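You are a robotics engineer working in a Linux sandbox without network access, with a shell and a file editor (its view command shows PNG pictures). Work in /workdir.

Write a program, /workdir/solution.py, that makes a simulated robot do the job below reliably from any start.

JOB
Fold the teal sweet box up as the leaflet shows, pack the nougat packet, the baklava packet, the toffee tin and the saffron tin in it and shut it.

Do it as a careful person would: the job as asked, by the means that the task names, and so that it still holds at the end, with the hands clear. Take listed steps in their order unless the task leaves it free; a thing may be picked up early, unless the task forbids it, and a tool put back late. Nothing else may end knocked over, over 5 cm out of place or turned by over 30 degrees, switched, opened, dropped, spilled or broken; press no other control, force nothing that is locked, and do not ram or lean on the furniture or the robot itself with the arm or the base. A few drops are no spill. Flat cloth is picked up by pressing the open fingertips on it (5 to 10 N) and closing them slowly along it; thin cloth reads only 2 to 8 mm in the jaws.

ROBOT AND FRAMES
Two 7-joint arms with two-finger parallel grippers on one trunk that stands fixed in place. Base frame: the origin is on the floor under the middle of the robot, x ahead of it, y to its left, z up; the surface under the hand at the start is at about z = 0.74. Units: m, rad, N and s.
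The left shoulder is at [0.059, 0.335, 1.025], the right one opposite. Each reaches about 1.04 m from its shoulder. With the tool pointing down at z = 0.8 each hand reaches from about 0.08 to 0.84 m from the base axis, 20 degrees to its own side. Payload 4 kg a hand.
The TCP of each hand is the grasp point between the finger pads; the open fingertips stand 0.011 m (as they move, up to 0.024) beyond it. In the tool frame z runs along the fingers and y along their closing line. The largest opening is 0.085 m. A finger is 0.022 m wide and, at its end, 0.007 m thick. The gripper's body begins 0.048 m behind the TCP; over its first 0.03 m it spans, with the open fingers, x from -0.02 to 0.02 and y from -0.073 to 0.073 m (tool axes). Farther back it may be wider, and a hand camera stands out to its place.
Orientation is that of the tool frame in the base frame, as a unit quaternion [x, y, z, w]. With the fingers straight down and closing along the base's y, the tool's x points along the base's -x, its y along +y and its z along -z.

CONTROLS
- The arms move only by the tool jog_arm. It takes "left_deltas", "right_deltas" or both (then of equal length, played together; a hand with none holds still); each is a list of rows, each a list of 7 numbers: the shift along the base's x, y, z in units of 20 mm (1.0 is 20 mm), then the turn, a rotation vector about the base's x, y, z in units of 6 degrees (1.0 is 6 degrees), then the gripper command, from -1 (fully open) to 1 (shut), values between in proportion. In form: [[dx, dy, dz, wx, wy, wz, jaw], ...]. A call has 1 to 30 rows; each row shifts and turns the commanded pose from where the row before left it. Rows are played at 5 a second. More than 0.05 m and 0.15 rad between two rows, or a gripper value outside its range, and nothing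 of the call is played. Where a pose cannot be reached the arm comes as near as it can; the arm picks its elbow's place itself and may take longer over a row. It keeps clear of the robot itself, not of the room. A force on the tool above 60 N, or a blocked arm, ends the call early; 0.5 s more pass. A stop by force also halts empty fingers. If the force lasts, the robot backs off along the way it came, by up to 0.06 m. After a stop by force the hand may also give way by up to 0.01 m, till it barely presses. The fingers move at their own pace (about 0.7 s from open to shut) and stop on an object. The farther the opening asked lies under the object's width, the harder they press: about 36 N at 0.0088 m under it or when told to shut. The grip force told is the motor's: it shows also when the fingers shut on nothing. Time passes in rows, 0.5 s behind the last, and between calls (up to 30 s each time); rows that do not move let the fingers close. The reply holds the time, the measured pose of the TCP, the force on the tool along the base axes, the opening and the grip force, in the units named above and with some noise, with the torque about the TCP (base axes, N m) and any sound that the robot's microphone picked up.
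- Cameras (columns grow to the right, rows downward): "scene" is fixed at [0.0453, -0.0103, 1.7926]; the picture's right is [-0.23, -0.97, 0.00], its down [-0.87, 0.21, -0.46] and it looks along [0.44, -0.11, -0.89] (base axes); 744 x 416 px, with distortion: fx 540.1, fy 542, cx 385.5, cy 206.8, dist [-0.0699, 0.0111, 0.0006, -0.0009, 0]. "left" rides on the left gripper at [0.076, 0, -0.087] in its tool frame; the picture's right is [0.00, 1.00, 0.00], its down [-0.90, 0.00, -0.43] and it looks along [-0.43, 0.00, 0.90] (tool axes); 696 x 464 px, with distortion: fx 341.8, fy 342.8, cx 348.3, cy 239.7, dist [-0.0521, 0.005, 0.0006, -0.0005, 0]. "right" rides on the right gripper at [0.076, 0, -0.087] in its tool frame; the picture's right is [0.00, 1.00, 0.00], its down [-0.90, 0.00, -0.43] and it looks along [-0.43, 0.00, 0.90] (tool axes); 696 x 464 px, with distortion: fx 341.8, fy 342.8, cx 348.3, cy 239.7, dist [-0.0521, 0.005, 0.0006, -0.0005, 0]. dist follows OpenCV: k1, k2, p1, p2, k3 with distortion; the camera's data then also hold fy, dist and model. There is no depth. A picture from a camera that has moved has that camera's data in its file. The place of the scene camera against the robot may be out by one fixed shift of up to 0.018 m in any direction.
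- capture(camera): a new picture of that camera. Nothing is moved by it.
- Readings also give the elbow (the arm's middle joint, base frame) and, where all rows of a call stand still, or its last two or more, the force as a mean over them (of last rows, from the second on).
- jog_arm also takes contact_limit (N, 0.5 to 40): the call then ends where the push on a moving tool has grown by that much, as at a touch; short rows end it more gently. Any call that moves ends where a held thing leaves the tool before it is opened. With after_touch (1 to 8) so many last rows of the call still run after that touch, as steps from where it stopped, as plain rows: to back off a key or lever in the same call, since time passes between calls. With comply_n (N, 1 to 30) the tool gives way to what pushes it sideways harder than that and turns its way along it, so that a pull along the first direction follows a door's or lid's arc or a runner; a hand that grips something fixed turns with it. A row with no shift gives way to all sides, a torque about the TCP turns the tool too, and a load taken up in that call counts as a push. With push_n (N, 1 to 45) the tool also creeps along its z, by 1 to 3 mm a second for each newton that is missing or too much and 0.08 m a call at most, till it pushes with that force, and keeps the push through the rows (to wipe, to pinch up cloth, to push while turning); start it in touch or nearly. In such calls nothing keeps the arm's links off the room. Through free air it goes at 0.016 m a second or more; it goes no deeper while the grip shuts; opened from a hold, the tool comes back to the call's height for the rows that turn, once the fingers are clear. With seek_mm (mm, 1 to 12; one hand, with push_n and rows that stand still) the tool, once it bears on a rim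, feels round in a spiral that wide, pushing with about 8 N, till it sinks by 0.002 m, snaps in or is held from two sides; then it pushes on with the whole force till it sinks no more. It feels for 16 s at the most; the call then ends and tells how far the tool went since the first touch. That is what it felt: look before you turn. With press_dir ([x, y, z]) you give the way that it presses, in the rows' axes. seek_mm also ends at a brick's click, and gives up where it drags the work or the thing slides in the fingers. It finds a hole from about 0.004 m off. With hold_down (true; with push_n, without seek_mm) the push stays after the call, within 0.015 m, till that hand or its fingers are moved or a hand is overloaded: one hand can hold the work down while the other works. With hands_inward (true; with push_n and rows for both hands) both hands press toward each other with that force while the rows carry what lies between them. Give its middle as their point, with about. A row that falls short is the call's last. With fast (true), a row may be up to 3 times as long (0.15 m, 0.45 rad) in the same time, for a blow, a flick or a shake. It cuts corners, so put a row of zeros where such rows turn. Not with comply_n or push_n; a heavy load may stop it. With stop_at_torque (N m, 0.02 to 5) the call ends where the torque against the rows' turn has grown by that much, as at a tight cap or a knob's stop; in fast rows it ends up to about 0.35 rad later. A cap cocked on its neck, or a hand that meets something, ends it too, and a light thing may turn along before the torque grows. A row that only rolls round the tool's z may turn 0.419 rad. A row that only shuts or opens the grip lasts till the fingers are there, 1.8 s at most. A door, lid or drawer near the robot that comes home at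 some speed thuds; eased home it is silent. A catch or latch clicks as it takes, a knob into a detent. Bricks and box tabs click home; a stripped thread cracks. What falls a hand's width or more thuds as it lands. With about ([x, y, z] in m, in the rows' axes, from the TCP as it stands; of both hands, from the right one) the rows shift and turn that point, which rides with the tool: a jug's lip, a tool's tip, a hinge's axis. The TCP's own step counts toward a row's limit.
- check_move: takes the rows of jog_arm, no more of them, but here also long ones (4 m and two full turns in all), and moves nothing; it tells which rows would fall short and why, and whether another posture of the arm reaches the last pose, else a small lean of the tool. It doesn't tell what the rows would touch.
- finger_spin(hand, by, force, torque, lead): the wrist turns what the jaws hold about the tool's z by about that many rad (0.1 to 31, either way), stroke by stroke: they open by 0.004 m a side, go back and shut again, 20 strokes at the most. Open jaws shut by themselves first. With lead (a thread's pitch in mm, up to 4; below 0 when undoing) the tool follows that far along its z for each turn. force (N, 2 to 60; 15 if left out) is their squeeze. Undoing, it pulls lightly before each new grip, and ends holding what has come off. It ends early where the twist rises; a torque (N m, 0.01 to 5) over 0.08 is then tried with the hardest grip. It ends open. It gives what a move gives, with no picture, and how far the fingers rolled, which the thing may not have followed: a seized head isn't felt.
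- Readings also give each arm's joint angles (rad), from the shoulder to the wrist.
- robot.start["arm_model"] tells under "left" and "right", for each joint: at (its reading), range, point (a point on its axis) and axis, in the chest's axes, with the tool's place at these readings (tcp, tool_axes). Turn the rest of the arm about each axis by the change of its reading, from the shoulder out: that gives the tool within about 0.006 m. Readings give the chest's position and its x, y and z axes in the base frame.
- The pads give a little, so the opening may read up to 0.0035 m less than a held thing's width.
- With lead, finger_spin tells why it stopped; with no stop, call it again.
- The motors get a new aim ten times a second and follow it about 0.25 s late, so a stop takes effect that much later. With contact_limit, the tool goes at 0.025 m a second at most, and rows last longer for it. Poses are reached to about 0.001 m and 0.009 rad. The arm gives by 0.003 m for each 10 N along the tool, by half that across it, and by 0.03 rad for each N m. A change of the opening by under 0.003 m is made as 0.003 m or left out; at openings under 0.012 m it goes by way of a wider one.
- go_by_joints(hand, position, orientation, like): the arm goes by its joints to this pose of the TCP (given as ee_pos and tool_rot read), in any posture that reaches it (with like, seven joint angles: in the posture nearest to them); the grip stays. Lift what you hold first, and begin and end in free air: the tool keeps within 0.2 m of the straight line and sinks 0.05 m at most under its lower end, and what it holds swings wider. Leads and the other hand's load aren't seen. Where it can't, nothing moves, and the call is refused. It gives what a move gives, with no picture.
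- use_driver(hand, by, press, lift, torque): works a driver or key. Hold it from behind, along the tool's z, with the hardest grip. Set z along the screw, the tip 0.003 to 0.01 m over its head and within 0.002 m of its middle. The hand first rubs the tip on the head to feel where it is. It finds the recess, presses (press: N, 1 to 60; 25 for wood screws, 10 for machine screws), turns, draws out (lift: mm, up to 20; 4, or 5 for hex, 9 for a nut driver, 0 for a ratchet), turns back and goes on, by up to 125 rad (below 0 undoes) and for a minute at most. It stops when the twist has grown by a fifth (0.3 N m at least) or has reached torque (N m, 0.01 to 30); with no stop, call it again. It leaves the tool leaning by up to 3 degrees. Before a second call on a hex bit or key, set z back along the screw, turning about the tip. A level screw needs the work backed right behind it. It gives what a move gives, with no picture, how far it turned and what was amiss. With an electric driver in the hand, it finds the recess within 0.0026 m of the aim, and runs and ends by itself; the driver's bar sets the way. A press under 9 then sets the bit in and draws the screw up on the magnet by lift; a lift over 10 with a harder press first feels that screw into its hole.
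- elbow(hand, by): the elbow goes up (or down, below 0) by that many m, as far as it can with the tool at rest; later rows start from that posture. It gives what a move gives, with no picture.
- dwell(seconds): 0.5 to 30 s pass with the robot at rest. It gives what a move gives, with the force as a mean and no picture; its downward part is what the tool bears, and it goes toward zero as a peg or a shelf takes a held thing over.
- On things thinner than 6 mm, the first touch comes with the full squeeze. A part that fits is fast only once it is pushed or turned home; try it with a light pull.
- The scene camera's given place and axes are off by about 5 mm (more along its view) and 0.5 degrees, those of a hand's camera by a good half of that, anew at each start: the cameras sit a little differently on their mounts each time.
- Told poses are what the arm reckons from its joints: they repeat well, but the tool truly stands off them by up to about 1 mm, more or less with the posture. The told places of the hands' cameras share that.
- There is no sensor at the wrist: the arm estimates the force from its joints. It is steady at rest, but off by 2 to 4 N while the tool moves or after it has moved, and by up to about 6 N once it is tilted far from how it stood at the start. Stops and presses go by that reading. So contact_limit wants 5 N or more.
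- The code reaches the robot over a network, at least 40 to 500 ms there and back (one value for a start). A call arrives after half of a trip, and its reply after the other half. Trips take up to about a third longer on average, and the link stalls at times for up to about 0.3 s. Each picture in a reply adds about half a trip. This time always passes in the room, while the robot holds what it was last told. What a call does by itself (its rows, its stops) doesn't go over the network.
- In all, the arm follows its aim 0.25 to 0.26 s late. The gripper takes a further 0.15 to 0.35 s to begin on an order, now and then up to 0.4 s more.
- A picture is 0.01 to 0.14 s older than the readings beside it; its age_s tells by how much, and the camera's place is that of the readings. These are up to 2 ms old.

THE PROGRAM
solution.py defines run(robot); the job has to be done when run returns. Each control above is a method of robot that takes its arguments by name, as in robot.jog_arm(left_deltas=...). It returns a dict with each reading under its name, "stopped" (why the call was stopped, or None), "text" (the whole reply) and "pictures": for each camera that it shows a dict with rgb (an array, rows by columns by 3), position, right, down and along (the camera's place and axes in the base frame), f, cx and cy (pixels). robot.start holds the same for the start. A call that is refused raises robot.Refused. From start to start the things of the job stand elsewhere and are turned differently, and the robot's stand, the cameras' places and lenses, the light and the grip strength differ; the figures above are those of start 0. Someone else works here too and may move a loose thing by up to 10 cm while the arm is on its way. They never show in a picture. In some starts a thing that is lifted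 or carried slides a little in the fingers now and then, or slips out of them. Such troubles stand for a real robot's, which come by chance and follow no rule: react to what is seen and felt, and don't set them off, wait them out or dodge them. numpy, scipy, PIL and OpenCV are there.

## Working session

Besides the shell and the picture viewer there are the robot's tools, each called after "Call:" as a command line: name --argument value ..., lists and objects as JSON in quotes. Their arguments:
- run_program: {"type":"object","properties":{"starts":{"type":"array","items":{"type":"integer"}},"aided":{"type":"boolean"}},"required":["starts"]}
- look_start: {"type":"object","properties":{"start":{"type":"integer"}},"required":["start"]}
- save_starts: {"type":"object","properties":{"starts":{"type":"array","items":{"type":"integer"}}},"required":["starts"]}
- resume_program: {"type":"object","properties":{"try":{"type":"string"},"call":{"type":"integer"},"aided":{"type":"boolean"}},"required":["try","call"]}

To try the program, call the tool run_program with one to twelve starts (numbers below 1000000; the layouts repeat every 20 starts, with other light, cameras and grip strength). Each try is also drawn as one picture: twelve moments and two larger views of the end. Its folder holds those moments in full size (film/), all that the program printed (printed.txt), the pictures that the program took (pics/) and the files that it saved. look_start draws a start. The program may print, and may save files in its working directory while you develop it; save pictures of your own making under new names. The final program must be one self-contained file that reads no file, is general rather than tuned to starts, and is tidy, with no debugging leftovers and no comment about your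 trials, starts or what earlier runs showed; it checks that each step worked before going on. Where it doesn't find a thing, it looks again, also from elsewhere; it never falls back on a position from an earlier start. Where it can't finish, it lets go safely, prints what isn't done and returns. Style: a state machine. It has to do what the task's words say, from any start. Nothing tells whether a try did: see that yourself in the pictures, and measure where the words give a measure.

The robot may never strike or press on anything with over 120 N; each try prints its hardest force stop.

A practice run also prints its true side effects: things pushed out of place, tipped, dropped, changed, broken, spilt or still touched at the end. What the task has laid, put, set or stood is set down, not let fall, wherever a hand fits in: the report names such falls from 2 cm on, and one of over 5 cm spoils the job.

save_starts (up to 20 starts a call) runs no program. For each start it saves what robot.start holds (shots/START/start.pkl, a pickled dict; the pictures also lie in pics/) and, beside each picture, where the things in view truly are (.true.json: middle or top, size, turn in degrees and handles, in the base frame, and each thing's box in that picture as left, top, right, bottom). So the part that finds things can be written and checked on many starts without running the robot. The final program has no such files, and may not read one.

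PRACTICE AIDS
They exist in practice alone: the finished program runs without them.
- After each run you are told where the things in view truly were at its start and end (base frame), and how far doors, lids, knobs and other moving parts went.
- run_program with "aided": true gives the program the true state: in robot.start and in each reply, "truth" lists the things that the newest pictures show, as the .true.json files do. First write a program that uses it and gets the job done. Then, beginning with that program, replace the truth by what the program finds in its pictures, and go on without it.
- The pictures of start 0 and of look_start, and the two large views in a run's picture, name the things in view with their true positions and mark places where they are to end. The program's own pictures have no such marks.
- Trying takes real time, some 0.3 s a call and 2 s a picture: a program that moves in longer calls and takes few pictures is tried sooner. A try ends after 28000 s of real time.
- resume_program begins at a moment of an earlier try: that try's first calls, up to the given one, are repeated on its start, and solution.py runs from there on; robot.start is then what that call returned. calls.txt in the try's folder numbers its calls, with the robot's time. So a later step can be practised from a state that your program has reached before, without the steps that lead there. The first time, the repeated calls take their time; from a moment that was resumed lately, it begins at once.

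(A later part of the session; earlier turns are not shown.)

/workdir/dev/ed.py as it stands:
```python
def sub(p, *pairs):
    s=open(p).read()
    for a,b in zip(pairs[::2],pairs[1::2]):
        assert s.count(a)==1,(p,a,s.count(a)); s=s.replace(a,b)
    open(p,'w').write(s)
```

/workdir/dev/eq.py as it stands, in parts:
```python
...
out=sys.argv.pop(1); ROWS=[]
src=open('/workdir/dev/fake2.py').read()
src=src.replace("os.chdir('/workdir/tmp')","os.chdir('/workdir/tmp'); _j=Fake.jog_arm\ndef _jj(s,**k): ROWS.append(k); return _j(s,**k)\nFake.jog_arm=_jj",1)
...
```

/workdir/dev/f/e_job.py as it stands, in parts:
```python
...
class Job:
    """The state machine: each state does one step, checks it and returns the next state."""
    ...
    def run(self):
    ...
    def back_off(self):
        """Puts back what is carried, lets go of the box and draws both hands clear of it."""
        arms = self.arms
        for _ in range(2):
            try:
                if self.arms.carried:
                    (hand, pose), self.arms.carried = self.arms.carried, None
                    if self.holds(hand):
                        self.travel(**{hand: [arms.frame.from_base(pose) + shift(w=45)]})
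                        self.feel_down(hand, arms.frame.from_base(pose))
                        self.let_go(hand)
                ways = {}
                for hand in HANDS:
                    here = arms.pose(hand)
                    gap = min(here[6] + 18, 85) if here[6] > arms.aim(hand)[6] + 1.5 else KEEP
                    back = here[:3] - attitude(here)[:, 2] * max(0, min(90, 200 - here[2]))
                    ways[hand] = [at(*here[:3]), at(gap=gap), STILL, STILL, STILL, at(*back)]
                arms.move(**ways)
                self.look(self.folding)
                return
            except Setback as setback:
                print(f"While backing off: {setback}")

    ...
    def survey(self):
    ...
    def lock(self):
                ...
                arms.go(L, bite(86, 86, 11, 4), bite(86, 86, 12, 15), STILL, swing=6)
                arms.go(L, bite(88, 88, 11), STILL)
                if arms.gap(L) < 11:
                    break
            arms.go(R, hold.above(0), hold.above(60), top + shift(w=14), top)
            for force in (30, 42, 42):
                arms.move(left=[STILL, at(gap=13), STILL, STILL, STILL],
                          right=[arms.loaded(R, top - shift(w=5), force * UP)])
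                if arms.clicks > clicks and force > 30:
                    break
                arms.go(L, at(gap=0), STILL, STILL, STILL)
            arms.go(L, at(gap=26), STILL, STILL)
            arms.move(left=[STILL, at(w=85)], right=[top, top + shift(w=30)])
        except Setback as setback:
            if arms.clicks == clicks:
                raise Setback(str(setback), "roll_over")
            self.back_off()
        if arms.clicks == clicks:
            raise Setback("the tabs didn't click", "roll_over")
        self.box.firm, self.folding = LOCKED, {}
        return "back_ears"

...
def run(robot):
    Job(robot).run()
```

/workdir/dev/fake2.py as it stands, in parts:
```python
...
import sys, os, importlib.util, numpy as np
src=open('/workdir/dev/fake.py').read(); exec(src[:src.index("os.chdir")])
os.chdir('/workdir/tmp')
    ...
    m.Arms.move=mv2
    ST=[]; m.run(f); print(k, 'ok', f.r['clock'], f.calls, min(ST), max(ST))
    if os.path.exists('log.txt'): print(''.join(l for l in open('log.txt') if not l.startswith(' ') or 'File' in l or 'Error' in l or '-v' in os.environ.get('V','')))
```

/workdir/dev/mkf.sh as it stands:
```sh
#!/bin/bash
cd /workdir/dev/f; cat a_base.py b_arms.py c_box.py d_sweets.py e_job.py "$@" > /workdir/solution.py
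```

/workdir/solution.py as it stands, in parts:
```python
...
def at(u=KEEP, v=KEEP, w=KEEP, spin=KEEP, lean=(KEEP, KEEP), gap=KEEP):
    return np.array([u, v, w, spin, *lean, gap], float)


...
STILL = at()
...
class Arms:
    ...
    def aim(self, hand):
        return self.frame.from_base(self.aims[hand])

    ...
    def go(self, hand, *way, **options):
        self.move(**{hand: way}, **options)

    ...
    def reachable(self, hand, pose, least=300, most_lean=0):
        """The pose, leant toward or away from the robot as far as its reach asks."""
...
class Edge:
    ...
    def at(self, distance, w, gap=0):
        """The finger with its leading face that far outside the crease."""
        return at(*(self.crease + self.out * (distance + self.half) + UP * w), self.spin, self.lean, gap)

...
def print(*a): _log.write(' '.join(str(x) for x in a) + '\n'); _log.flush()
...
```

```bash
cd /workdir/dev; python3 - <<'E'
from ed import sub
sub('f/e_job.py',
"""                if arms.clicks > clicks and force > 30:
                    break
                arms.go(L, at(gap=0), STILL, STILL, STILL)
""",
"""                arms.go(L, at(gap=0), STILL, STILL, STILL)
                if arms.clicks > clicks:
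                    break
""",
"""                    ways[hand] = [at(*here[:3]), at(gap=gap), STILL, STILL, STILL, at(*back)]
""",
"""                    back = arms.reachable(hand, at(*back, lean=here[4:6]), 0)
                    ways[hand] = [at(*here[:3]), at(gap=gap), STILL, STILL, STILL, back]
""")
E
./mkf.sh; python3 fake2.py 0 5 9 2>&1 | tail -8; awk 'length>120' ../solution.py; python3 -m pyflakes ../solution.py 2>&1 | head; wc -l ../solution.py; mkdir -p old/f057; cp f/[a-e]_*.py old/f057/; cp ../solution.py old/f057/solution.py
python3 - <<'E'
import sys,os; os.chdir('/workdir/dev')
src=open('fake2.py').read().replace("ST=[]; m.run(f);","ST=[]; J=m.Job(f); J.survey(); J.back_off(); print(J.arms.aim('left').round(), J.arms.aim('right').round());")
sys.argv=['x','5']; exec(src)
E
```

```text
The box is folded, packed and shut.
0 ok 381.5 152 (291, 'r', 'land2', -180) (690, 'l', 'approach', 180)
The box is folded, packed and shut.
5 ok 379.9 152 (409, 'l', 'approach', 180) (725, 'l', 'run', 180)
The box is folded, packed and shut.
9 ok 379.5 152 (312, 'l', 'approach', 180) (709, 'r', 'let_go', -90)
python3.13: No module named pyflakes
1566 ../solution.py
[-100.  170.  200.  180.    0.    0.    0.] [  29. -105.  192. -270.   -8.  -24.    0.]
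5 ok 11.2 3 (547, 'l', 'survey', 180) (682, 'r', '<module>', -180)
```

Call:
run_program --starts '[112,113,114,115,116,117,118,119,120,121,122,123]' --aided false

```text
start 112: the program ran to its end; ended at 502 s after 299 calls; force stops 0; side effects: none; picture: runs/057_start112/film.png
truly, at the start (base frame, m): teal sweet box middle [0.604, -0.019, 0.745], turned 179.0 degrees; nougat packet middle [0.676, 0.24, 0.754], turned -173.0 degrees; teal sweet box inside top [0.604, -0.02, 0.747], turned 179.0 degrees; baklava packet middle [0.442, -0.459, 0.754], turned 76.0 degrees; toffee tin middle [0.686, 0.326, 0.752], turned 65.0 degrees; saffron tin middle [0.727, -0.403, 0.753], turned -64.0 degrees; teal sweet box right lid wing middle [0.489, -0.246, 0.745], turned to 0.0 degrees (shut 90.0, open 0.0); teal sweet box right front ear middle [0.485, 0.101, 0.745], turned to -0.0 degrees (shut 90.0, open 0.0); teal sweet box wall top middle [0.606, 0.125, 0.745], turned to -0.0 degrees (shut 90.0, open 0.0); teal sweet box inner wall middle [0.606, 0.151, 0.745], turned to 0.0 degrees (shut 90.0, open 0.0); teal sweet box front wall middle [0.605, 0.097, 0.745], turned to -0.0 degrees (shut 90.0, open 0.0); teal sweet box lid flap middle [0.598, -0.351, 0.745], turned to 0.0 degrees (shut 90.0, open 0.0); teal sweet box lid middle [0.6, -0.245, 0.745], turned to 0.0 degrees (shut 90.0, open 0.0); teal sweet box right side middle [0.483, -0.017, 0.745], turned to 0.0 degrees (shut 90.0, open 0.0); teal sweet box right back ear middle [0.481, -0.132, 0.745], turned to 0.0 degrees (shut 90.0, open 0.0); teal sweet box back wall middle [0.602, -0.134, 0.745], turned to -0.0 degrees (shut 90.0, open 0.0)
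truly, at the end (base frame, m): teal sweet box middle [0.606, -0.02, 0.745], turned 179.0 degrees; teal sweet box wall top middle [0.607, 0.068, 0.793], turned to 91.6 degrees (shut 90.0, open 0.0); teal sweet box front wall middle [0.608, 0.072, 0.77], turned to 89.4 degrees (shut 90.0, open 0.0); teal sweet box inner wall middle [0.607, 0.065, 0.77], turned to 87.6 degrees (shut 90.0, open 0.0); teal sweet box lid flap middle [0.607, 0.06, 0.77], turned to 86.0 degrees (shut 90.0, open 0.0); teal sweet box back wall middle [0.605, -0.113, 0.77], turned to 87.4 degrees (shut 90.0, open 0.0); teal sweet box left back ear middle [0.675, -0.11, 0.77], turned to 89.4 degrees (shut 90.0, open 0.0); teal sweet box lid middle [0.606, -0.027, 0.792], turned to 93.7 degrees (shut 90.0, open 0.0); teal sweet box left side middle [0.703, -0.022, 0.77], turned to 89.4 degrees (shut 90.0, open 0.0); teal sweet box left lid wing middle [0.699, -0.026, 0.773], turned to 87.8 degrees (shut 90.0, open 0.0); grey work mat middle [0.603, -0.078, 0.742], turned -91.0 degrees; teal sweet box right lid wing middle [0.513, -0.023, 0.773], turned to 87.8 degrees (shut 90.0, open 0.0); teal sweet box right side middle [0.509, -0.019, 0.77], turned to 89.4 degrees (shut 90.0, open 0.0); box leaflet middle [0.923, -0.082, 0.873], turned -94.0 degrees
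truly, parts that move: teal sweet box right lid wing turns from 90 (shut) to 0 (open) degrees: 0 at the start, 0 to 89.8 on the way, 87.8 at the end; teal sweet box right front ear turns from 90 (shut) to 0 (open) degrees: -0 at the start, -0 to 170.6 on the way, 89.6 at the end; teal sweet box wall top turns from 90 (shut) to 0 (open) degrees: -0 at the start, -0 to 93 on the way, 91.6 at the end; teal sweet box inner wall turns from 90 (shut) to 0 (open) degrees: 0 at the start, 0 to 118.3 on the way, 87.6 at the end; teal sweet box front wall turns from 90 (shut) to 0 (open) degrees: -0 at the start, -0 to 91.1 on the way, 89.4 at the end; teal sweet box lid flap turns from 90 (shut) to 0 (open) degrees: 0 at the start, 0 to 101.6 on the way, 86 at the end; teal sweet box lid turns from 90 (shut) to 0 (open) degrees: 0 at the start, -1 to 93.7 on the way, 93.7 at the end; teal sweet box right side turns from 90 (shut) to 0 (open) degrees: 0 at the start, 0 to 89.7 on the way, 89.4 at the end
The box is folded, packed and shut.

start 113: the program ran to its end; ended at 496 s after 312 calls; force stops 0; side effects: none; picture: runs/057_start113/film.png
truly, at the start (base frame, m): teal sweet box middle [0.633, 0.126, 0.745], turned -180.0 degrees; nougat packet middle [0.52, 0.397, 0.754], turned 27.0 degrees; teal sweet box inside top [0.633, 0.125, 0.747], turned -180.0 degrees; baklava packet middle [0.497, -0.253, 0.754], turned 56.0 degrees; toffee tin middle [0.681, 0.43, 0.753], turned 101.0 degrees; saffron tin middle [0.61, -0.3, 0.753], turned 15.0 degrees; teal sweet box right front ear middle [0.512, 0.243, 0.745], turned to -0.0 degrees (shut 90.0, open 0.0); teal sweet box wall top middle [0.632, 0.269, 0.745], turned to -0.0 degrees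 (shut 90.0, open 0.0); teal sweet box inner wall middle [0.632, 0.296, 0.745], turned to 0.0 degrees (shut 90.0, open 0.0); teal sweet box front wall middle [0.632, 0.242, 0.745], turned to -0.0 degrees (shut 90.0, open 0.0); teal sweet box right lid wing middle [0.524, -0.104, 0.745], turned to 0.0 degrees (shut 90.0, open 0.0); teal sweet box lid middle [0.635, -0.1, 0.745], turned to 0.0 degrees (shut 90.0, open 0.0); teal sweet box lid flap middle [0.636, -0.206, 0.745], turned to 0.0 degrees (shut 90.0, open 0.0); teal sweet box right side middle [0.512, 0.125, 0.745], turned to 0.0 degrees (shut 90.0, open 0.0); teal sweet box right back ear middle [0.513, 0.01, 0.745], turned to 0.0 degrees (shut 90.0, open 0.0); teal sweet box left front ear middle [0.753, 0.245, 0.745], turned to -0.0 degrees (shut 90.0, open 0.0)
truly, at the end (base frame, m): teal sweet box middle [0.635, 0.125, 0.745], turned 179.0 degrees; teal sweet box inside top [0.635, 0.123, 0.747], turned 179.0 degrees; teal sweet box wall top middle [0.636, 0.214, 0.793], turned to 92.0 degrees (shut 90.0, open 0.0); teal sweet box front wall middle [0.636, 0.217, 0.77], turned to 89.4 degrees (shut 90.0, open 0.0); teal sweet box inner wall middle [0.636, 0.21, 0.77], turned to 87.2 degrees (shut 90.0, open 0.0); teal sweet box lid flap middle [0.636, 0.205, 0.77], turned to 85.9 degrees (shut 90.0, open 0.0); teal sweet box back wall middle [0.634, 0.032, 0.77], turned to 87.4 degrees (shut 90.0, open 0.0); teal sweet box left back ear middle [0.704, 0.036, 0.77], turned to 89.4 degrees (shut 90.0, open 0.0); teal sweet box lid middle [0.635, 0.118, 0.792], turned to 93.8 degrees (shut 90.0, open 0.0); teal sweet box left side middle [0.732, 0.124, 0.77], turned to 89.4 degrees (shut 90.0, open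 0.0); teal sweet box left lid wing middle [0.728, 0.12, 0.773], turned to 87.8 degrees (shut 90.0, open 0.0); grey work mat middle [0.634, 0.067, 0.742], turned -90.0 degrees; teal sweet box right lid wing middle [0.542, 0.122, 0.773], turned to 87.8 degrees (shut 90.0, open 0.0); teal sweet box right side middle [0.538, 0.126, 0.77], turned to 89.4 degrees (shut 90.0, open 0.0); box leaflet middle [0.955, 0.057, 0.873], turned -86.0 degrees
truly, parts that move: teal sweet box right front ear turns from 90 (shut) to 0 (open) degrees: -0 at the start, -0 to 170.4 on the way, 89.6 at the end; teal sweet box wall top turns from 90 (shut) to 0 (open) degrees: -0 at the start, -0 to 118.7 on the way, 92 at the end; teal sweet box inner wall turns from 90 (shut) to 0 (open) degrees: 0 at the start, -4.1 to 110.7 on the way, 87.2 at the end; teal sweet box front wall turns from 90 (shut) to 0 (open) degrees: -0 at the start, -0 to 90.5 on the way, 89.4 at the end; teal sweet box right lid wing turns from 90 (shut) to 0 (open) degrees: 0 at the start, 0 to 90.2 on the way, 87.8 at the end; teal sweet box lid turns from 90 (shut) to 0 (open) degrees: 0 at the start, -3 to 93.8 on the way, 93.8 at the end; teal sweet box lid flap turns from 90 (shut) to 0 (open) degrees: 0 at the start, 0 to 96.3 on the way, 85.9 at the end; teal sweet box right side turns from 90 (shut) to 0 (open) degrees: 0 at the start, 0 to 91.4 on the way, 89.4 at the end
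Setback in packing the sweets: the fingers didn't get the nougat packet
The box is folded, packed and shut.

start 114: the program ran to its end; ended at 464 s after 296 calls; force stops 0; side effects: none; picture: runs/057_start114/film.png
truly, at the start (base frame, m): teal sweet box middle [0.601, 0.048, 0.745], turned -178.0 degrees; nougat packet middle [0.472, 0.392, 0.753], turned -20.0 degrees; teal sweet box inside top [0.601, 0.046, 0.747], turned -178.0 degrees; baklava packet middle [0.64, -0.394, 0.754], turned 100.0 degrees; toffee tin middle [0.493, 0.28, 0.753], turned 1.0 degrees; saffron tin middle [0.724, -0.375, 0.753], turned -86.0 degrees; teal sweet box right lid wing middle [0.499, -0.186, 0.745], turned to 0.0 degrees (shut 90.0, open 0.0); teal sweet box right front ear middle [0.476, 0.16, 0.745], turned to -0.0 degrees (shut 90.0, open 0.0); teal sweet box lid middle [0.609, -0.179, 0.745], turned to 0.0 degrees (shut 90.0, open 0.0); teal sweet box inner wall middle [0.595, 0.217, 0.745], turned to 0.0 degrees (shut 90.0, open 0.0); teal sweet box right back ear middle [0.485, -0.072, 0.745], turned to 0.0 degrees (shut 90.0, open 0.0); teal sweet box wall top middle [0.596, 0.191, 0.745], turned to -0.0 degrees (shut 90.0, open 0.0); teal sweet box front wall middle [0.597, 0.163, 0.745], turned to -0.0 degrees (shut 90.0, open 0.0); teal sweet box back wall middle [0.605, -0.068, 0.745], turned to -0.0 degrees (shut 90.0, open 0.0); teal sweet box lid flap middle [0.613, -0.285, 0.745], turned to 0.0 degrees (shut 90.0, open 0.0); teal sweet box right side middle [0.48, 0.043, 0.745], turned to 0.0 degrees (shut 90.0, open 0.0)
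truly, at the end (base frame, m): teal sweet box middle [0.604, 0.048, 0.745], turned -179.0 degrees; teal sweet box wall top middle [0.603, 0.136, 0.793], turned to 90.7 degrees (shut 90.0, open 0.0); teal sweet box front wall middle [0.603, 0.139, 0.77], turned to 89.4 degrees (shut 90.0, open 0.0); teal sweet box inner wall middle [0.603, 0.132, 0.77], turned to 88.5 degrees (shut 90.0, open 0.0); teal sweet box lid flap middle [0.603, 0.128, 0.771], turned to 86.1 degrees (shut 90.0, open 0.0); teal sweet box back wall middle [0.604, -0.045, 0.77], turned to 87.4 degrees (shut 90.0, open 0.0); teal sweet box left back ear middle [0.674, -0.04, 0.77], turned to 89.4 degrees (shut 90.0, open 0.0); teal sweet box lid middle [0.604, 0.041, 0.792], turned to 93.6 degrees (shut 90.0, open 0.0); teal sweet box left side middle [0.7, 0.049, 0.77], turned to 89.4 degrees (shut 90.0, open 0.0); teal sweet box left lid wing middle [0.696, 0.044, 0.773], turned to 87.7 degrees (shut 90.0, open 0.0); grey work mat middle [0.603, -0.012, 0.742], turned -88.0 degrees; teal sweet box right lid wing middle [0.511, 0.042, 0.773], turned to 87.7 degrees (shut 90.0, open 0.0); teal sweet box right side middle [0.507, 0.047, 0.77], turned to 89.4 degrees (shut 90.0, open 0.0); box leaflet middle [0.905, -0.058, 0.873], turned -91.0 degrees
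truly, parts that move: teal sweet box right lid wing turns from 90 (shut) to 0 (open) degrees: 0 at the start, 0 to 90.1 on the way, 87.7 at the end; teal sweet box right front ear turns from 90 (shut) to 0 (open) degrees: -0 at the start, -0 to 169.8 on the way, 89.6 at the end; teal sweet box lid turns from 90 (shut) to 0 (open) degrees: 0 at the start, -1 to 93.6 on the way, 93.6 at the end; teal sweet box inner wall turns from 90 (shut) to 0 (open) degrees: 0 at the start, 0 to 110.1 on the way, 88.5 at the end; teal sweet box right back ear turns from 90 (shut) to 0 (open) degrees: 0 at the start, 0 to 172 on the way, 89.3 at the end; teal sweet box wall top turns from 90 (shut) to 0 (open) degrees: -0 at the start, -0 to 96.8 on the way, 90.7 at the end; teal sweet box front wall turns from 90 (shut) to 0 (open) degrees: -0 at the start, -0 to 90.6 on the way, 89.4 at the end; teal sweet box back wall turns from 90 (shut) to 0 (open) degrees: -0 at the start, -0 to 90.5 on the way, 87.4 at the end
The box is folded, packed and shut.

start 115: the program ran to its end; ended at 499 s after 303 calls; force stops 0; side effects: none; picture: runs/057_start115/film.png
truly, at the start (base frame, m): teal sweet box middle [0.534, 0.099, 0.745], turned 179.0 degrees; nougat packet middle [0.413, 0.364, 0.754], turned 73.0 degrees; teal sweet box inside top [0.534, 0.097, 0.747], turned 179.0 degrees; baklava packet middle [0.492, -0.365, 0.753], turned -175.0 degrees; toffee tin middle [0.563, 0.536, 0.749], turned -66.0 degrees; saffron tin middle [0.659, -0.321, 0.753], turned 0.0 degrees; teal sweet box inner wall middle [0.536, 0.269, 0.745], turned to 0.0 degrees (shut 90.0, open 0.0); teal sweet box wall top middle [0.536, 0.242, 0.745], turned to -0.0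 degrees (shut 90.0, open 0.0); teal sweet box front wall middle [0.535, 0.215, 0.745], turned to -0.0 degrees (shut 90.0, open 0.0); teal sweet box left front ear middle [0.656, 0.215, 0.745], turned to -0.0 degrees (shut 90.0, open 0.0); teal sweet box right front ear middle [0.415, 0.218, 0.745], turned to -0.0 degrees (shut 90.0, open 0.0); teal sweet box right lid wing middle [0.421, -0.129, 0.745], turned to 0.0 degrees (shut 90.0, open 0.0); teal sweet box lid middle [0.532, -0.127, 0.745], turned to 0.0 degrees (shut 90.0, open 0.0); teal sweet box right back ear middle [0.413, -0.015, 0.745], turned to 0.0 degrees (shut 90.0, open 0.0); teal sweet box back wall middle [0.533, -0.017, 0.745], turned to -0.0 degrees (shut 90.0, open 0.0); teal sweet box lid flap middle [0.531, -0.233, 0.745], turned to 0.0 degrees (shut 90.0, open 0.0)
truly, at the end (base frame, m): teal sweet box middle [0.537, 0.1, 0.745], turned 179.0 degrees; teal sweet box wall top middle [0.539, 0.188, 0.793], turned to 91.9 degrees (shut 90.0, open 0.0); teal sweet box front wall middle [0.54, 0.191, 0.77], turned to 89.4 degrees (shut 90.0, open 0.0); teal sweet box inner wall middle [0.539, 0.184, 0.77], turned to 87.2 degrees (shut 90.0, open 0.0); teal sweet box lid flap middle [0.539, 0.18, 0.77], turned to 85.8 degrees (shut 90.0, open 0.0); teal sweet box back wall middle [0.535, 0.007, 0.77], turned to 87.4 degrees (shut 90.0, open 0.0); teal sweet box left back ear middle [0.605, 0.009, 0.77], turned to 89.4 degrees (shut 90.0, open 0.0); teal sweet box lid middle [0.537, 0.093, 0.791], turned to 93.9 degrees (shut 90.0, open 0.0); teal sweet box left side middle [0.634, 0.097, 0.77], turned to 89.4 degrees (shut 90.0, open 0.0); teal sweet box left lid wing middle [0.63, 0.093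, 0.773], turned to 87.8 degrees (shut 90.0, open 0.0); grey work mat middle [0.534, 0.039, 0.742], turned -91.0 degrees; teal sweet box right lid wing middle [0.444, 0.098, 0.773], turned to 87.8 degrees (shut 90.0, open 0.0); teal sweet box right side middle [0.44, 0.102, 0.77], turned to 89.4 degrees (shut 90.0, open 0.0); box leaflet middle [0.855, 0.089, 0.873], turned -96.0 degrees
truly, parts that move: teal sweet box inner wall turns from 90 (shut) to 0 (open) degrees: 0 at the start, 0 to 123.9 on the way, 87.2 at the end; teal sweet box wall top turns from 90 (shut) to 0 (open) degrees: -0 at the start, -0 to 93.8 on the way, 91.9 at the end; teal sweet box front wall turns from 90 (shut) to 0 (open) degrees: -0 at the start, -0 to 91.5 on the way, 89.4 at the end; teal sweet box left front ear turns from 90 (shut) to 0 (open) degrees: -0 at the start, -0 to 167.3 on the way, 89.6 at the end; teal sweet box right front ear turns from 90 (shut) to 0 (open) degrees: -0 at the start, -0 to 171 on the way, 89.6 at the end; teal sweet box right lid wing turns from 90 (shut) to 0 (open) degrees: 0 at the start, 0 to 90 on the way, 87.8 at the end; teal sweet box lid turns from 90 (shut) to 0 (open) degrees: 0 at the start, -5.2 to 93.9 on the way, 93.9 at the end; teal sweet box right back ear turns from 90 (shut) to 0 (open) degrees: 0 at the start, 0 to 172 on the way, 89.4 at the end
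The box is folded, packed and shut.

start 116: the program ran to its end; ended at 572 s after 306 calls; force stops 0; side effects: none; picture: runs/057_start116/film.png
truly, at the start (base frame, m): teal sweet box middle [0.589, 0.002, 0.745], turned 179.0 degrees; nougat packet middle [0.492, 0.309, 0.754], turned 160.0 degrees; teal sweet box inside top [0.589, 0.0, 0.747], turned 179.0 degrees; baklava packet middle [0.457, -0.431, 0.754], turned -151.0 degrees; toffee tin middle [0.592, 0.265, 0.753], turned -175.0 degrees; saffron tin middle [0.604, -0.462, 0.752], turned -41.0 degrees; teal sweet box right front ear middle [0.471, 0.122, 0.745], turned to -0.0 degrees (shut 90.0, open 0.0); teal sweet box wall top middle [0.592, 0.145, 0.745], turned to -0.0 degrees (shut 90.0, open 0.0); teal sweet box front wall middle [0.591, 0.118, 0.745], turned to -0.0 degrees (shut 90.0, open 0.0); teal sweet box inner wall middle [0.592, 0.172, 0.745], turned to 0.0 degrees (shut 90.0, open 0.0); teal sweet box right side middle [0.468, 0.004, 0.745], turned to 0.0 degrees (shut 90.0, open 0.0); teal sweet box right lid wing middle [0.473, -0.225, 0.745], turned to 0.0 degrees (shut 90.0, open 0.0); teal sweet box lid middle [0.584, -0.224, 0.745], turned to 0.0 degrees (shut 90.0, open 0.0); teal sweet box lid flap middle [0.582, -0.33, 0.745], turned to 0.0 degrees (shut 90.0, open 0.0); teal sweet box left front ear middle [0.712, 0.117, 0.745], turned to -0.0 degrees (shut 90.0, open 0.0); grey work mat middle [0.588, -0.058, 0.742], turned -91.0 degrees
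truly, at the end (base frame, m): teal sweet box middle [0.589, 0.001, 0.745], turned 179.0 degrees; teal sweet box inside top [0.589, 0.0, 0.747], turned 179.0 degrees; teal sweet box wall top middle [0.591, 0.09, 0.793], turned to 91.1 degrees (shut 90.0, open 0.0); teal sweet box front wall middle [0.591, 0.093, 0.77], turned to 89.4 degrees (shut 90.0, open 0.0); teal sweet box inner wall middle [0.591, 0.086, 0.77], turned to 88.0 degrees (shut 90.0, open 0.0); teal sweet box lid flap middle [0.591, 0.082, 0.771], turned to 86.1 degrees (shut 90.0, open 0.0); teal sweet box back wall middle [0.587, -0.091, 0.77], turned to 87.5 degrees (shut 90.0, open 0.0); teal sweet box left back ear middle [0.657, -0.089, 0.77], turned to 89.5 degrees (shut 90.0, open 0.0); teal sweet box lid middle [0.589, -0.006, 0.792], turned to 93.6 degrees (shut 90.0, open 0.0); teal sweet box left side middle [0.686, -0.001, 0.77], turned to 89.4 degrees (shut 90.0, open 0.0); teal sweet box left lid wing middle [0.682, -0.005, 0.773], turned to 87.7 degrees (shut 90.0, open 0.0); grey work mat middle [0.588, -0.058, 0.742], turned -91.0 degrees; teal sweet box right lid wing middle [0.496, 0.0, 0.773], turned to 87.7 degrees (shut 90.0, open 0.0); teal sweet box right side middle [0.492, 0.004, 0.77], turned to 89.4 degrees (shut 90.0, open 0.0); box leaflet middle [0.886, -0.063, 0.873], turned -92.0 degrees
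truly, parts that move: teal sweet box right front ear turns from 90 (shut) to 0 (open) degrees: -0 at the start, -0 to 169.2 on the way, 89.6 at the end; teal sweet box wall top turns from 90 (shut) to 0 (open) degrees: -0 at the start, -0 to 92.6 on the way, 91.1 at the end; teal sweet box front wall turns from 90 (shut) to 0 (open) degrees: -0 at the start, -0 to 91.6 on the way, 89.4 at the end; teal sweet box inner wall turns from 90 (shut) to 0 (open) degrees: 0 at the start, 0 to 123.7 on the way, 88 at the end; teal sweet box right side turns from 90 (shut) to 0 (open) degrees: 0 at the start, 0 to 89.6 on the way, 89.4 at the end; teal sweet box right lid wing turns from 90 (shut) to 0 (open) degrees: 0 at the start, 0 to 90.1 on the way, 87.7 at the end; teal sweet box lid turns from 90 (shut) to 0 (open) degrees: 0 at the start, -4 to 93.6 on the way, 93.6 at the end; teal sweet box lid flap turns from 90 (shut) to 0 (open) degrees: 0 at the start, 0 to 102.2 on the way, 86.1 at the end
The box is folded, packed and shut.

start 117: the program ran to its end; ended at 574 s after 299 calls; force stops 0; side effects: none; picture: runs/057_start117/film.png
truly, at the start (base frame, m): teal sweet box middle [0.498, -0.003, 0.745], turned 177.0 degrees; nougat packet middle [0.568, 0.36, 0.752], turned -80.0 degrees; teal sweet box inside top [0.498, -0.004, 0.747], turned 177.0 degrees; baklava packet middle [0.602, -0.433, 0.754], turned -140.0 degrees; toffee tin middle [0.436, 0.307, 0.753], turned 52.0 degrees; saffron tin middle [0.394, -0.463, 0.752], turned 168.0 degrees; teal sweet box lid middle [0.488, -0.229, 0.745], turned to 0.0 degrees (shut 90.0, open 0.0); teal sweet box left lid wing middle [0.598, -0.237, 0.745], turned to 0.0 degrees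 (shut 90.0, open 0.0); teal sweet box lid flap middle [0.483, -0.335, 0.745], turned to 0.0 degrees (shut 90.0, open 0.0); teal sweet box back wall middle [0.493, -0.118, 0.745], turned to -0.0 degrees (shut 90.0, open 0.0); teal sweet box left back ear middle [0.613, -0.123, 0.745], turned to 0.0 degrees (shut 90.0, open 0.0); teal sweet box right lid wing middle [0.377, -0.227, 0.745], turned to 0.0 degrees (shut 90.0, open 0.0); grey work mat middle [0.495, -0.062, 0.742], turned -93.0 degrees; teal sweet box right back ear middle [0.373, -0.112, 0.745], turned to 0.0 degrees (shut 90.0, open 0.0); teal sweet box right front ear middle [0.383, 0.12, 0.745], turned to -0.0 degrees (shut 90.0, open 0.0); teal sweet box inner wall middle [0.506, 0.167, 0.745], turned to 0.0 degrees (shut 90.0, open 0.0)
truly, at the end (base frame, m): teal sweet box middle [0.499, -0.007, 0.745], turned 178.0 degrees; teal sweet box inside top [0.499, -0.008, 0.747], turned 178.0 degrees; teal sweet box wall top middle [0.502, 0.082, 0.793], turned to 93.0 degrees (shut 90.0, open 0.0); teal sweet box front wall middle [0.502, 0.085, 0.77], turned to 89.4 degrees (shut 90.0, open 0.0); teal sweet box inner wall middle [0.502, 0.078, 0.77], turned to 86.2 degrees (shut 90.0, open 0.0); teal sweet box lid flap middle [0.501, 0.073, 0.77], turned to 85.8 degrees (shut 90.0, open 0.0); teal sweet box back wall middle [0.496, -0.099, 0.77], turned to 87.4 degrees (shut 90.0, open 0.0); teal sweet box left back ear middle [0.565, -0.097, 0.77], turned to 89.4 degrees (shut 90.0, open 0.0); teal sweet box lid middle [0.498, -0.014, 0.791], turned to 93.9 degrees (shut 90.0, open 0.0); teal sweet box left side middle [0.595, -0.01, 0.77], turned to 89.5 degrees (shut 90.0, open 0.0); teal sweet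 box left lid wing middle [0.591, -0.014, 0.773], turned to 87.8 degrees (shut 90.0, open 0.0); grey work mat middle [0.495, -0.062, 0.742], turned -93.0 degrees; teal sweet box right lid wing middle [0.406, -0.008, 0.773], turned to 87.8 degrees (shut 90.0, open 0.0); teal sweet box right side middle [0.402, -0.003, 0.77], turned to 89.5 degrees (shut 90.0, open 0.0); box leaflet middle [0.821, -0.047, 0.873], turned -94.0 degrees
truly, parts that move: teal sweet box lid turns from 90 (shut) to 0 (open) degrees: 0 at the start, -1.1 to 93.9 on the way, 93.9 at the end; teal sweet box left lid wing turns from 90 (shut) to 0 (open) degrees: 0 at the start, 0 to 87.8 on the way, 87.8 at the end; teal sweet box lid flap turns from 90 (shut) to 0 (open) degrees: 0 at the start, 0 to 100.7 on the way, 85.8 at the end; teal sweet box back wall turns from 90 (shut) to 0 (open) degrees: -0 at the start, -0.1 to 90.5 on the way, 87.4 at the end; teal sweet box left back ear turns from 90 (shut) to 0 (open) degrees: 0 at the start, 0 to 172 on the way, 89.4 at the end; teal sweet box right lid wing turns from 90 (shut) to 0 (open) degrees: 0 at the start, 0 to 90.1 on the way, 87.8 at the end; teal sweet box right back ear turns from 90 (shut) to 0 (open) degrees: 0 at the start, 0 to 172 on the way, 89.4 at the end; teal sweet box right front ear turns from 90 (shut) to 0 (open) degrees: -0 at the start, -0 to 172 on the way, 89.6 at the end
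The box is folded, packed and shut.

start 118: the program ran to its end; ended at 511 s after 335 calls; force stops 0; side effects: none; picture: runs/057_start118/film.png
truly, at the start (base frame, m): teal sweet box middle [0.506, 0.13, 0.745], turned -179.0 degrees; nougat packet middle [0.478, 0.475, 0.753], turned 166.0 degrees; teal sweet box inside top [0.506, 0.128, 0.747], turned -179.0 degrees; baklava packet middle [0.348, -0.307, 0.754], turned 57.0 degrees; toffee tin middle [0.415, 0.368, 0.753], turned 25.0 degrees; saffron tin middle [0.621, -0.381, 0.749], turned 81.0 degrees; teal sweet box inner wall middle [0.504, 0.3, 0.745], turned to 0.0 degrees (shut 90.0, open 0.0); teal sweet box wall top middle [0.504, 0.273, 0.745], turned to -0.0 degrees (shut 90.0, open 0.0); teal sweet box front wall middle [0.504, 0.246, 0.745], turned to -0.0 degrees (shut 90.0, open 0.0); teal sweet box lid flap middle [0.511, -0.202, 0.745], turned to 0.0 degrees (shut 90.0, open 0.0); teal sweet box left front ear middle [0.625, 0.249, 0.745], turned to -0.0 degrees (shut 90.0, open 0.0); teal sweet box lid middle [0.509, -0.096, 0.745], turned to 0.0 degrees (shut 90.0, open 0.0); teal sweet box right front ear middle [0.384, 0.246, 0.745], turned to -0.0 degrees (shut 90.0, open 0.0); teal sweet box left lid wing middle [0.62, -0.098, 0.745], turned to 0.0 degrees (shut 90.0, open 0.0); teal sweet box right lid wing middle [0.399, -0.101, 0.745], turned to 0.0 degrees (shut 90.0, open 0.0); teal sweet box left side middle [0.627, 0.132, 0.745], turned to 0.0 degrees (shut 90.0, open 0.0)
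truly, at the end (base frame, m): teal sweet box middle [0.51, 0.133, 0.745], turned -180.0 degrees; teal sweet box wall top middle [0.51, 0.221, 0.793], turned to 91.0 degrees (shut 90.0, open 0.0); teal sweet box front wall middle [0.51, 0.225, 0.77], turned to 89.4 degrees (shut 90.0, open 0.0); teal sweet box inner wall middle [0.51, 0.217, 0.77], turned to 88.2 degrees (shut 90.0, open 0.0); teal sweet box lid flap middle [0.51, 0.213, 0.77], turned to 85.9 degrees (shut 90.0, open 0.0); teal sweet box back wall middle [0.511, 0.04, 0.77], turned to 87.4 degrees (shut 90.0, open 0.0); teal sweet box left back ear middle [0.581, 0.045, 0.77], turned to 89.4 degrees (shut 90.0, open 0.0); teal sweet box lid middle [0.51, 0.126, 0.792], turned to 93.8 degrees (shut 90.0, open 0.0); grey work mat middle [0.507, 0.071, 0.742], turned -89.0 degrees; teal sweet box left side middle [0.607, 0.133, 0.77], turned to 89.4 degrees (shut 90.0, open 0.0); teal sweet box left lid wing middle [0.603, 0.129, 0.773], turned to 87.8 degrees (shut 90.0, open 0.0); teal sweet box right lid wing middle [0.418, 0.128, 0.773], turned to 87.8 degrees (shut 90.0, open 0.0); teal sweet box right side middle [0.414, 0.132, 0.77], turned to 89.4 degrees (shut 90.0, open 0.0); box leaflet middle [0.826, 0.075, 0.873], turned -89.0 degrees
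truly, parts that move: teal sweet box inner wall turns from 90 (shut) to 0 (open) degrees: 0 at the start, 0 to 122.8 on the way, 88.2 at the end; teal sweet box wall top turns from 90 (shut) to 0 (open) degrees: -0 at the start, -0 to 92.2 on the way, 91 at the end; teal sweet box front wall turns from 90 (shut) to 0 (open) degrees: -0 at the start, -0 to 91.6 on the way, 89.4 at the end; teal sweet box lid flap turns from 90 (shut) to 0 (open) degrees: 0 at the start, 0 to 100.1 on the way, 85.9 at the end; teal sweet box left front ear turns from 90 (shut) to 0 (open) degrees: -0 at the start, -0 to 168.2 on the way, 89.6 at the end; teal sweet box lid turns from 90 (shut) to 0 (open) degrees: 0 at the start, -4.9 to 93.8 on the way, 93.8 at the end; teal sweet box right front ear turns from 90 (shut) to 0 (open) degrees: -0 at the start, -0 to 172 on the way, 89.6 at the end; teal sweet box left lid wing turns from 90 (shut) to 0 (open) degrees: 0 at the start, 0 to 87.8 on the way, 87.8 at the end
Setback in creasing the inner wall: the finger didn't reach the mat
Setback in packing the sweets: stopped in row 2 (left hand): the held thing left the tool; the commanded pose is now the measured one
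The box is folded, packed and shut.

start 119: the program ran to its end; ended at 488 s after 306 calls; force stops 0; side effects: none; picture: runs/057_start119/film.png
truly, at the start (base frame, m): teal sweet box middle [0.559, -0.014, 0.745], turned -179.0 degrees; nougat packet middle [0.409, 0.192, 0.754], turned 167.0 degrees; teal sweet box inside top [0.559, -0.016, 0.747], turned -179.0 degrees; baklava packet middle [0.658, -0.493, 0.752], turned -65.0 degrees; toffee tin middle [0.439, 0.324, 0.752], turned 132.0 degrees; saffron tin middle [0.482, -0.533, 0.749], turned -57.0 degrees; teal sweet box right front ear middle [0.437, 0.101, 0.745], turned to -0.0 degrees (shut 90.0, open 0.0); teal sweet box right lid wing middle [0.453, -0.245, 0.745], turned to 0.0 degrees (shut 90.0, open 0.0); teal sweet box wall top middle [0.557, 0.129, 0.745], turned to -0.0 degrees (shut 90.0, open 0.0); teal sweet box front wall middle [0.557, 0.102, 0.745], turned to -0.0 degrees (shut 90.0, open 0.0); teal sweet box inner wall middle [0.556, 0.156, 0.745], turned to 0.0 degrees (shut 90.0, open 0.0); teal sweet box lid middle [0.563, -0.24, 0.745], turned to 0.0 degrees (shut 90.0, open 0.0); teal sweet box lid flap middle [0.565, -0.346, 0.745], turned to 0.0 degrees (shut 90.0, open 0.0); teal sweet box right side middle [0.439, -0.016, 0.745], turned to 0.0 degrees (shut 90.0, open 0.0); teal sweet box right back ear middle [0.441, -0.131, 0.745], turned to 0.0 degrees (shut 90.0, open 0.0); teal sweet box back wall middle [0.561, -0.13, 0.745], turned to -0.0 degrees (shut 90.0, open 0.0)
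truly, at the end (base frame, m): teal sweet box middle [0.563, -0.013, 0.745], turned -180.0 degrees; teal sweet box inside top [0.563, -0.015, 0.747], turned -180.0 degrees; teal sweet box wall top middle [0.562, 0.076, 0.793], turned to 90.8 degrees (shut 90.0, open 0.0); teal sweet box front wall middle [0.562, 0.079, 0.77], turned to 89.4 degrees (shut 90.0, open 0.0); teal sweet box inner wall middle [0.562, 0.072, 0.77], turned to 88.4 degrees (shut 90.0, open 0.0); teal sweet box lid flap middle [0.562, 0.067, 0.771], turned to 86.1 degrees (shut 90.0, open 0.0); teal sweet box back wall middle [0.563, -0.106, 0.77], turned to 87.4 degrees (shut 90.0, open 0.0); teal sweet box left back ear middle [0.633, -0.101, 0.77], turned to 89.4 degrees (shut 90.0, open 0.0); teal sweet box lid middle [0.563, -0.02, 0.792], turned to 93.6 degrees (shut 90.0, open 0.0); grey work mat middle [0.561, -0.074, 0.742], turned -89.0 degrees; teal sweet box left side middle [0.659, -0.012, 0.77], turned to 89.4 degrees (shut 90.0, open 0.0); teal sweet box left lid wing middle [0.655, -0.017, 0.773], turned to 87.7 degrees (shut 90.0, open 0.0); teal sweet box right lid wing middle [0.47, -0.018, 0.773], turned to 87.7 degrees (shut 90.0, open 0.0); teal sweet box right side middle [0.466, -0.014, 0.77], turned to 89.4 degrees (shut 90.0, open 0.0); box leaflet middle [0.876, -0.107, 0.873], turned -93.0 degrees
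truly, parts that move: teal sweet box right front ear turns from 90 (shut) to 0 (open) degrees: -0 at the start, -0 to 171 on the way, 89.6 at the end; teal sweet box right lid wing turns from 90 (shut) to 0 (open) degrees: 0 at the start, 0 to 89.8 on the way, 87.7 at the end; teal sweet box wall top turns from 90 (shut) to 0 (open) degrees: -0 at the start, -0 to 92.1 on the way, 90.8 at the end; teal sweet box front wall turns from 90 (shut) to 0 (open) degrees: -0 at the start, -0 to 91.9 on the way, 89.4 at the end; teal sweet box inner wall turns from 90 (shut) to 0 (open) degrees: 0 at the start, 0 to 121.5 on the way, 88.4 at the end; teal sweet box lid turns from 90 (shut) to 0 (open) degrees: 0 at the start, -1.3 to 93.6 on the way, 93.6 at the end; teal sweet box lid flap turns from 90 (shut) to 0 (open) degrees: 0 at the start, 0 to 102 on the way, 86.1 at the end; teal sweet box right side turns from 90 (shut) to 0 (open) degrees: 0 at the start, 0 to 89.5 on the way, 89.4 at the end
The box is folded, packed and shut.

start 120: the program ran to its end; ended at 662 s after 341 calls; force stops 0; side effects: none; picture: runs/057_start120/film.png
truly, at the start (base frame, m): teal sweet box middle [0.493, -0.027, 0.745], turned 178.0 degrees; nougat packet middle [0.588, 0.276, 0.754], turned -2.0 degrees; teal sweet box inside top [0.493, -0.029, 0.747], turned 178.0 degrees; baklava packet middle [0.361, -0.489, 0.753], turned -121.0 degrees; toffee tin middle [0.412, 0.365, 0.749], turned 15.0 degrees; saffron tin middle [0.612, -0.437, 0.753], turned -107.0 degrees; teal sweet box inner wall middle [0.498, 0.143, 0.745], turned to 0.0 degrees (shut 90.0, open 0.0); teal sweet box wall top middle [0.497, 0.116, 0.745], turned to -0.0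 degrees (shut 90.0, open 0.0); teal sweet box front wall middle [0.496, 0.089, 0.745], turned to -0.0 degrees (shut 90.0, open 0.0); teal sweet box left front ear middle [0.617, 0.086, 0.745], turned to -0.0 degrees (shut 90.0, open 0.0); teal sweet box lid middle [0.486, -0.253, 0.745], turned to 0.0 degrees (shut 90.0, open 0.0); teal sweet box right front ear middle [0.376, 0.094, 0.745], turned to -0.0 degrees (shut 90.0, open 0.0); teal sweet box lid flap middle [0.482, -0.359, 0.745], turned to 0.0 degrees (shut 90.0, open 0.0); teal sweet box right lid wing middle [0.375, -0.253, 0.745], turned to 0.0 degrees (shut 90.0, open 0.0); teal sweet box left lid wing middle [0.596, -0.26, 0.745], turned to 0.0 degrees (shut 90.0, open 0.0); teal sweet box left side middle [0.613, -0.031, 0.745], turned to 0.0 degrees (shut 90.0, open 0.0)
truly, at the end (base frame, m): teal sweet box middle [0.494, -0.03, 0.745], turned 177.0 degrees; teal sweet box wall top middle [0.498, 0.059, 0.793], turned to 91.4 degrees (shut 90.0, open 0.0); teal sweet box front wall middle [0.498, 0.062, 0.77], turned to 89.4 degrees (shut 90.0, open 0.0); teal sweet box inner wall middle [0.498, 0.055, 0.77], turned to 87.7 degrees (shut 90.0, open 0.0); teal sweet box lid flap middle [0.498, 0.05, 0.771], turned to 86.1 degrees (shut 90.0, open 0.0); teal sweet box back wall middle [0.489, -0.122, 0.77], turned to 87.4 degrees (shut 90.0, open 0.0); teal sweet box left back ear middle [0.559, -0.122, 0.77], turned to 89.4 degrees (shut 90.0, open 0.0); teal sweet box lid middle [0.493, -0.037, 0.792], turned to 93.6 degrees (shut 90.0, open 0.0); teal sweet box left side middle [0.59, -0.034, 0.77], turned to 89.4 degrees (shut 90.0, open 0.0); teal sweet box left lid wing middle [0.586,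 -0.038, 0.773], turned to 87.7 degrees (shut 90.0, open 0.0); grey work mat middle [0.491, -0.087, 0.742], turned -92.0 degrees; teal sweet box right lid wing middle [0.401, -0.03, 0.773], turned to 87.7 degrees (shut 90.0, open 0.0); teal sweet box right side middle [0.397, -0.025, 0.77], turned to 89.4 degrees (shut 90.0, open 0.0); box leaflet middle [0.794, -0.11, 0.873], turned -91.0 degrees
truly, parts that move: teal sweet box inner wall turns from 90 (shut) to 0 (open) degrees: 0 at the start, 0 to 121.4 on the way, 87.7 at the end; teal sweet box wall top turns from 90 (shut) to 0 (open) degrees: -0 at the start, -0 to 92.6 on the way, 91.4 at the end; teal sweet box front wall turns from 90 (shut) to 0 (open) degrees: -0 at the start, -0 to 92.1 on the way, 89.4 at the end; teal sweet box left front ear turns from 90 (shut) to 0 (open) degrees: -0 at the start, -0 to 167.7 on the way, 89.6 at the end; teal sweet box lid turns from 90 (shut) to 0 (open) degrees: 0 at the start, -3.9 to 93.6 on the way, 93.6 at the end; teal sweet box right front ear turns from 90 (shut) to 0 (open) degrees: -0 at the start, -0 to 170.8 on the way, 89.6 at the end; teal sweet box lid flap turns from 90 (shut) to 0 (open) degrees: 0 at the start, 0 to 101.6 on the way, 86.1 at the end; teal sweet box right lid wing turns from 90 (shut) to 0 (open) degrees: 0 at the start, 0 to 89.9 on the way, 87.7 at the end
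Setback in packing the sweets: stopped in row 12 (left hand): the held thing left the tool; the commanded pose is now the measured one
Setback in packing the sweets: stopped in row 9 (right hand): the held thing left the tool; the commanded pose is now the measured one
The box is folded, packed and shut.

start 121: the program ran to its end; ended at 583 s after 313 calls; force stops 0; side effects: none; picture: runs/057_start121/film.png
truly, at the start (base frame, m): teal sweet box middle [0.609, -0.049, 0.745], turned 179.0 degrees; nougat packet middle [0.66, 0.301, 0.752], turned 169.0 degrees; teal sweet box inside top [0.609, -0.05, 0.747], turned 179.0 degrees; baklava packet middle [0.556, -0.463, 0.754], turned 33.0 degrees; toffee tin middle [0.442, 0.175, 0.754], turned -81.0 degrees; saffron tin middle [0.735, -0.407, 0.753], turned 77.0 degrees; teal sweet box right lid wing middle [0.496, -0.277, 0.745], turned to 0.0 degrees (shut 90.0, open 0.0); teal sweet box right back ear middle [0.487, -0.162, 0.745], turned to 0.0 degrees (shut 90.0, open 0.0); teal sweet box lid middle [0.606, -0.275, 0.745], turned to 0.0 degrees (shut 90.0, open 0.0); teal sweet box right front ear middle [0.49, 0.07, 0.745], turned to -0.0 degrees (shut 90.0, open 0.0); teal sweet box lid flap middle [0.605, -0.381, 0.745], turned to 0.0 degrees (shut 90.0, open 0.0); teal sweet box right side middle [0.489, -0.047, 0.745], turned to 0.0 degrees (shut 90.0, open 0.0); teal sweet box back wall middle [0.608, -0.164, 0.745], turned to -0.0 degrees (shut 90.0, open 0.0); teal sweet box front wall middle [0.611, 0.067, 0.745], turned to -0.0 degrees (shut 90.0, open 0.0); teal sweet box wall top middle [0.611, 0.095, 0.745], turned to 0.0 degrees (shut 90.0, open 0.0);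 teal sweet box inner wall middle [0.612, 0.121, 0.745], turned to 0.0 degrees (shut 90.0, open 0.0)
truly, at the end (base frame, m): teal sweet box middle [0.614, -0.049, 0.745], turned 179.0 degrees; teal sweet box inside top [0.614, -0.051, 0.747], turned 179.0 degrees; teal sweet box wall top middle [0.616, 0.039, 0.794], turned to 89.1 degrees (shut 90.0, open 0.0); teal sweet box front wall middle [0.616, 0.042, 0.77], turned to 89.4 degrees (shut 90.0, open 0.0); teal sweet box inner wall middle [0.616, 0.035, 0.77], turned to 90.0 degrees (shut 90.0, open 0.0); teal sweet box lid flap middle [0.616, 0.031, 0.77], turned to 85.9 degrees (shut 90.0, open 0.0); teal sweet box back wall middle [0.612, -0.142, 0.77], turned to 87.4 degrees (shut 90.0, open 0.0); teal sweet box left back ear middle [0.682, -0.139, 0.77], turned to 89.5 degrees (shut 90.0, open 0.0); teal sweet box lid middle [0.614, -0.056, 0.792], turned to 93.7 degrees (shut 90.0, open 0.0); teal sweet box left side middle [0.711, -0.052, 0.77], turned to 89.4 degrees (shut 90.0, open 0.0); teal sweet box left lid wing middle [0.706, -0.056, 0.773], turned to 87.7 degrees (shut 90.0, open 0.0); grey work mat middle [0.609, -0.109, 0.742], turned -91.0 degrees; teal sweet box right lid wing middle [0.521, -0.052, 0.773], turned to 87.8 degrees (shut 90.0, open 0.0); teal sweet box right side middle [0.517, -0.047, 0.77], turned to 89.4 degrees (shut 90.0, open 0.0); box leaflet middle [0.917, -0.073, 0.873], turned -93.0 degrees
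truly, parts that move: teal sweet box right lid wing turns from 90 (shut) to 0 (open) degrees: 0 at the start, 0 to 89.7 on the way, 87.8 at the end; teal sweet box right back ear turns from 90 (shut) to 0 (open) degrees: 0 at the start, 0 to 172 on the way, 89.3 at the end; teal sweet box lid turns from 90 (shut) to 0 (open) degrees: 0 at the start, -5.6 to 93.7 on the way, 93.7 at the end; teal sweet box right front ear turns from 90 (shut) to 0 (open) degrees: -0 at the start, -0 to 171.2 on the way, 89.6 at the end; teal sweet box lid flap turns from 90 (shut) to 0 (open) degrees: 0 at the start, 0 to 99.9 on the way, 85.9 at the end; teal sweet box right side turns from 90 (shut) to 0 (open) degrees: 0 at the start, 0 to 89.4 on the way, 89.4 at the end; teal sweet box back wall turns from 90 (shut) to 0 (open) degrees: -0 at the start, -0.5 to 90.5 on the way, 87.4 at the end; teal sweet box front wall turns from 90 (shut) to 0 (open) degrees: -0 at the start, -0 to 91.3 on the way, 89.4 at the end
Setback in packing the sweets: stopped in row 4 (left hand): the held thing left the tool; the commanded pose is now the measured one
The box is folded, packed and shut.

start 122: the program ran to its end; ended at 592 s after 316 calls; force stops 0; side effects: none; picture: runs/057_start122/film.png
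truly, at the start (base frame, m): teal sweet box middle [0.506, 0.047, 0.745], turned -179.0 degrees; nougat packet middle [0.618, 0.393, 0.752], turned 2.0 degrees; teal sweet box inside top [0.506, 0.045, 0.747], turned -179.0 degrees; baklava packet middle [0.38, -0.351, 0.754], turned 83.0 degrees; toffee tin middle [0.375, 0.328, 0.753], turned -130.0 degrees; saffron tin middle [0.642, -0.373, 0.753], turned 72.0 degrees; teal sweet box wall top middle [0.503, 0.19, 0.745], turned to -0.0 degrees (shut 90.0, open 0.0); teal sweet box inner wall middle [0.502, 0.217, 0.745], turned to 0.0 degrees (shut 90.0, open 0.0); teal sweet box front wall middle [0.504, 0.162, 0.745], turned to -0.0 degrees (shut 90.0, open 0.0); teal sweet box left front ear middle [0.624, 0.167, 0.745], turned to -0.0 degrees (shut 90.0, open 0.0); teal sweet box right front ear middle [0.383, 0.162, 0.745], turned to -0.0 degrees (shut 90.0, open 0.0); teal sweet box left side middle [0.627, 0.049, 0.745], turned to 0.0 degrees (shut 90.0, open 0.0); teal sweet box right side middle [0.385, 0.044, 0.745], turned to 0.0 degrees (shut 90.0, open 0.0); grey work mat middle [0.507, -0.013, 0.742], turned -89.0 degrees; teal sweet box right lid wing middle [0.4, -0.185, 0.745], turned to 0.0 degrees (shut 90.0, open 0.0); teal sweet box lid middle [0.511, -0.18, 0.745], turned to 0.0 degrees (shut 90.0, open 0.0)
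truly, at the end (base frame, m): teal sweet box middle [0.509, 0.049, 0.745], turned -178.0 degrees; teal sweet box inside top [0.509, 0.047, 0.747], turned -178.0 degrees; teal sweet box wall top middle [0.507, 0.137, 0.793], turned to 92.4 degrees (shut 90.0, open 0.0); teal sweet box front wall middle [0.506, 0.141, 0.77], turned to 89.4 degrees (shut 90.0, open 0.0); teal sweet box inner wall middle [0.507, 0.133, 0.77], turned to 86.8 degrees (shut 90.0, open 0.0); teal sweet box lid flap middle [0.507, 0.129, 0.769], turned to 85.6 degrees (shut 90.0, open 0.0); teal sweet box back wall middle [0.512, -0.044, 0.77], turned to 87.4 degrees (shut 90.0, open 0.0); teal sweet box left back ear middle [0.581, -0.038, 0.77], turned to 89.4 degrees (shut 90.0, open 0.0); teal sweet box lid middle [0.509, 0.042, 0.791], turned to 94.0 degrees (shut 90.0, open 0.0); teal sweet box left side middle [0.606, 0.051, 0.77], turned to 89.5 degrees (shut 90.0, open 0.0); teal sweet box left lid wing middle [0.602, 0.047, 0.772], turned to 87.8 degrees (shut 90.0, open 0.0); grey work mat middle [0.507, -0.013, 0.742], turned -89.0 degrees; teal sweet box right lid wing middle [0.416, 0.042, 0.772], turned to 87.8 degrees (shut 90.0, open 0.0); teal sweet box right side middle [0.412, 0.046, 0.77], turned to 89.5 degrees (shut 90.0, open 0.0); box leaflet middle [0.816, 0.012, 0.873], turned -85.0 degrees
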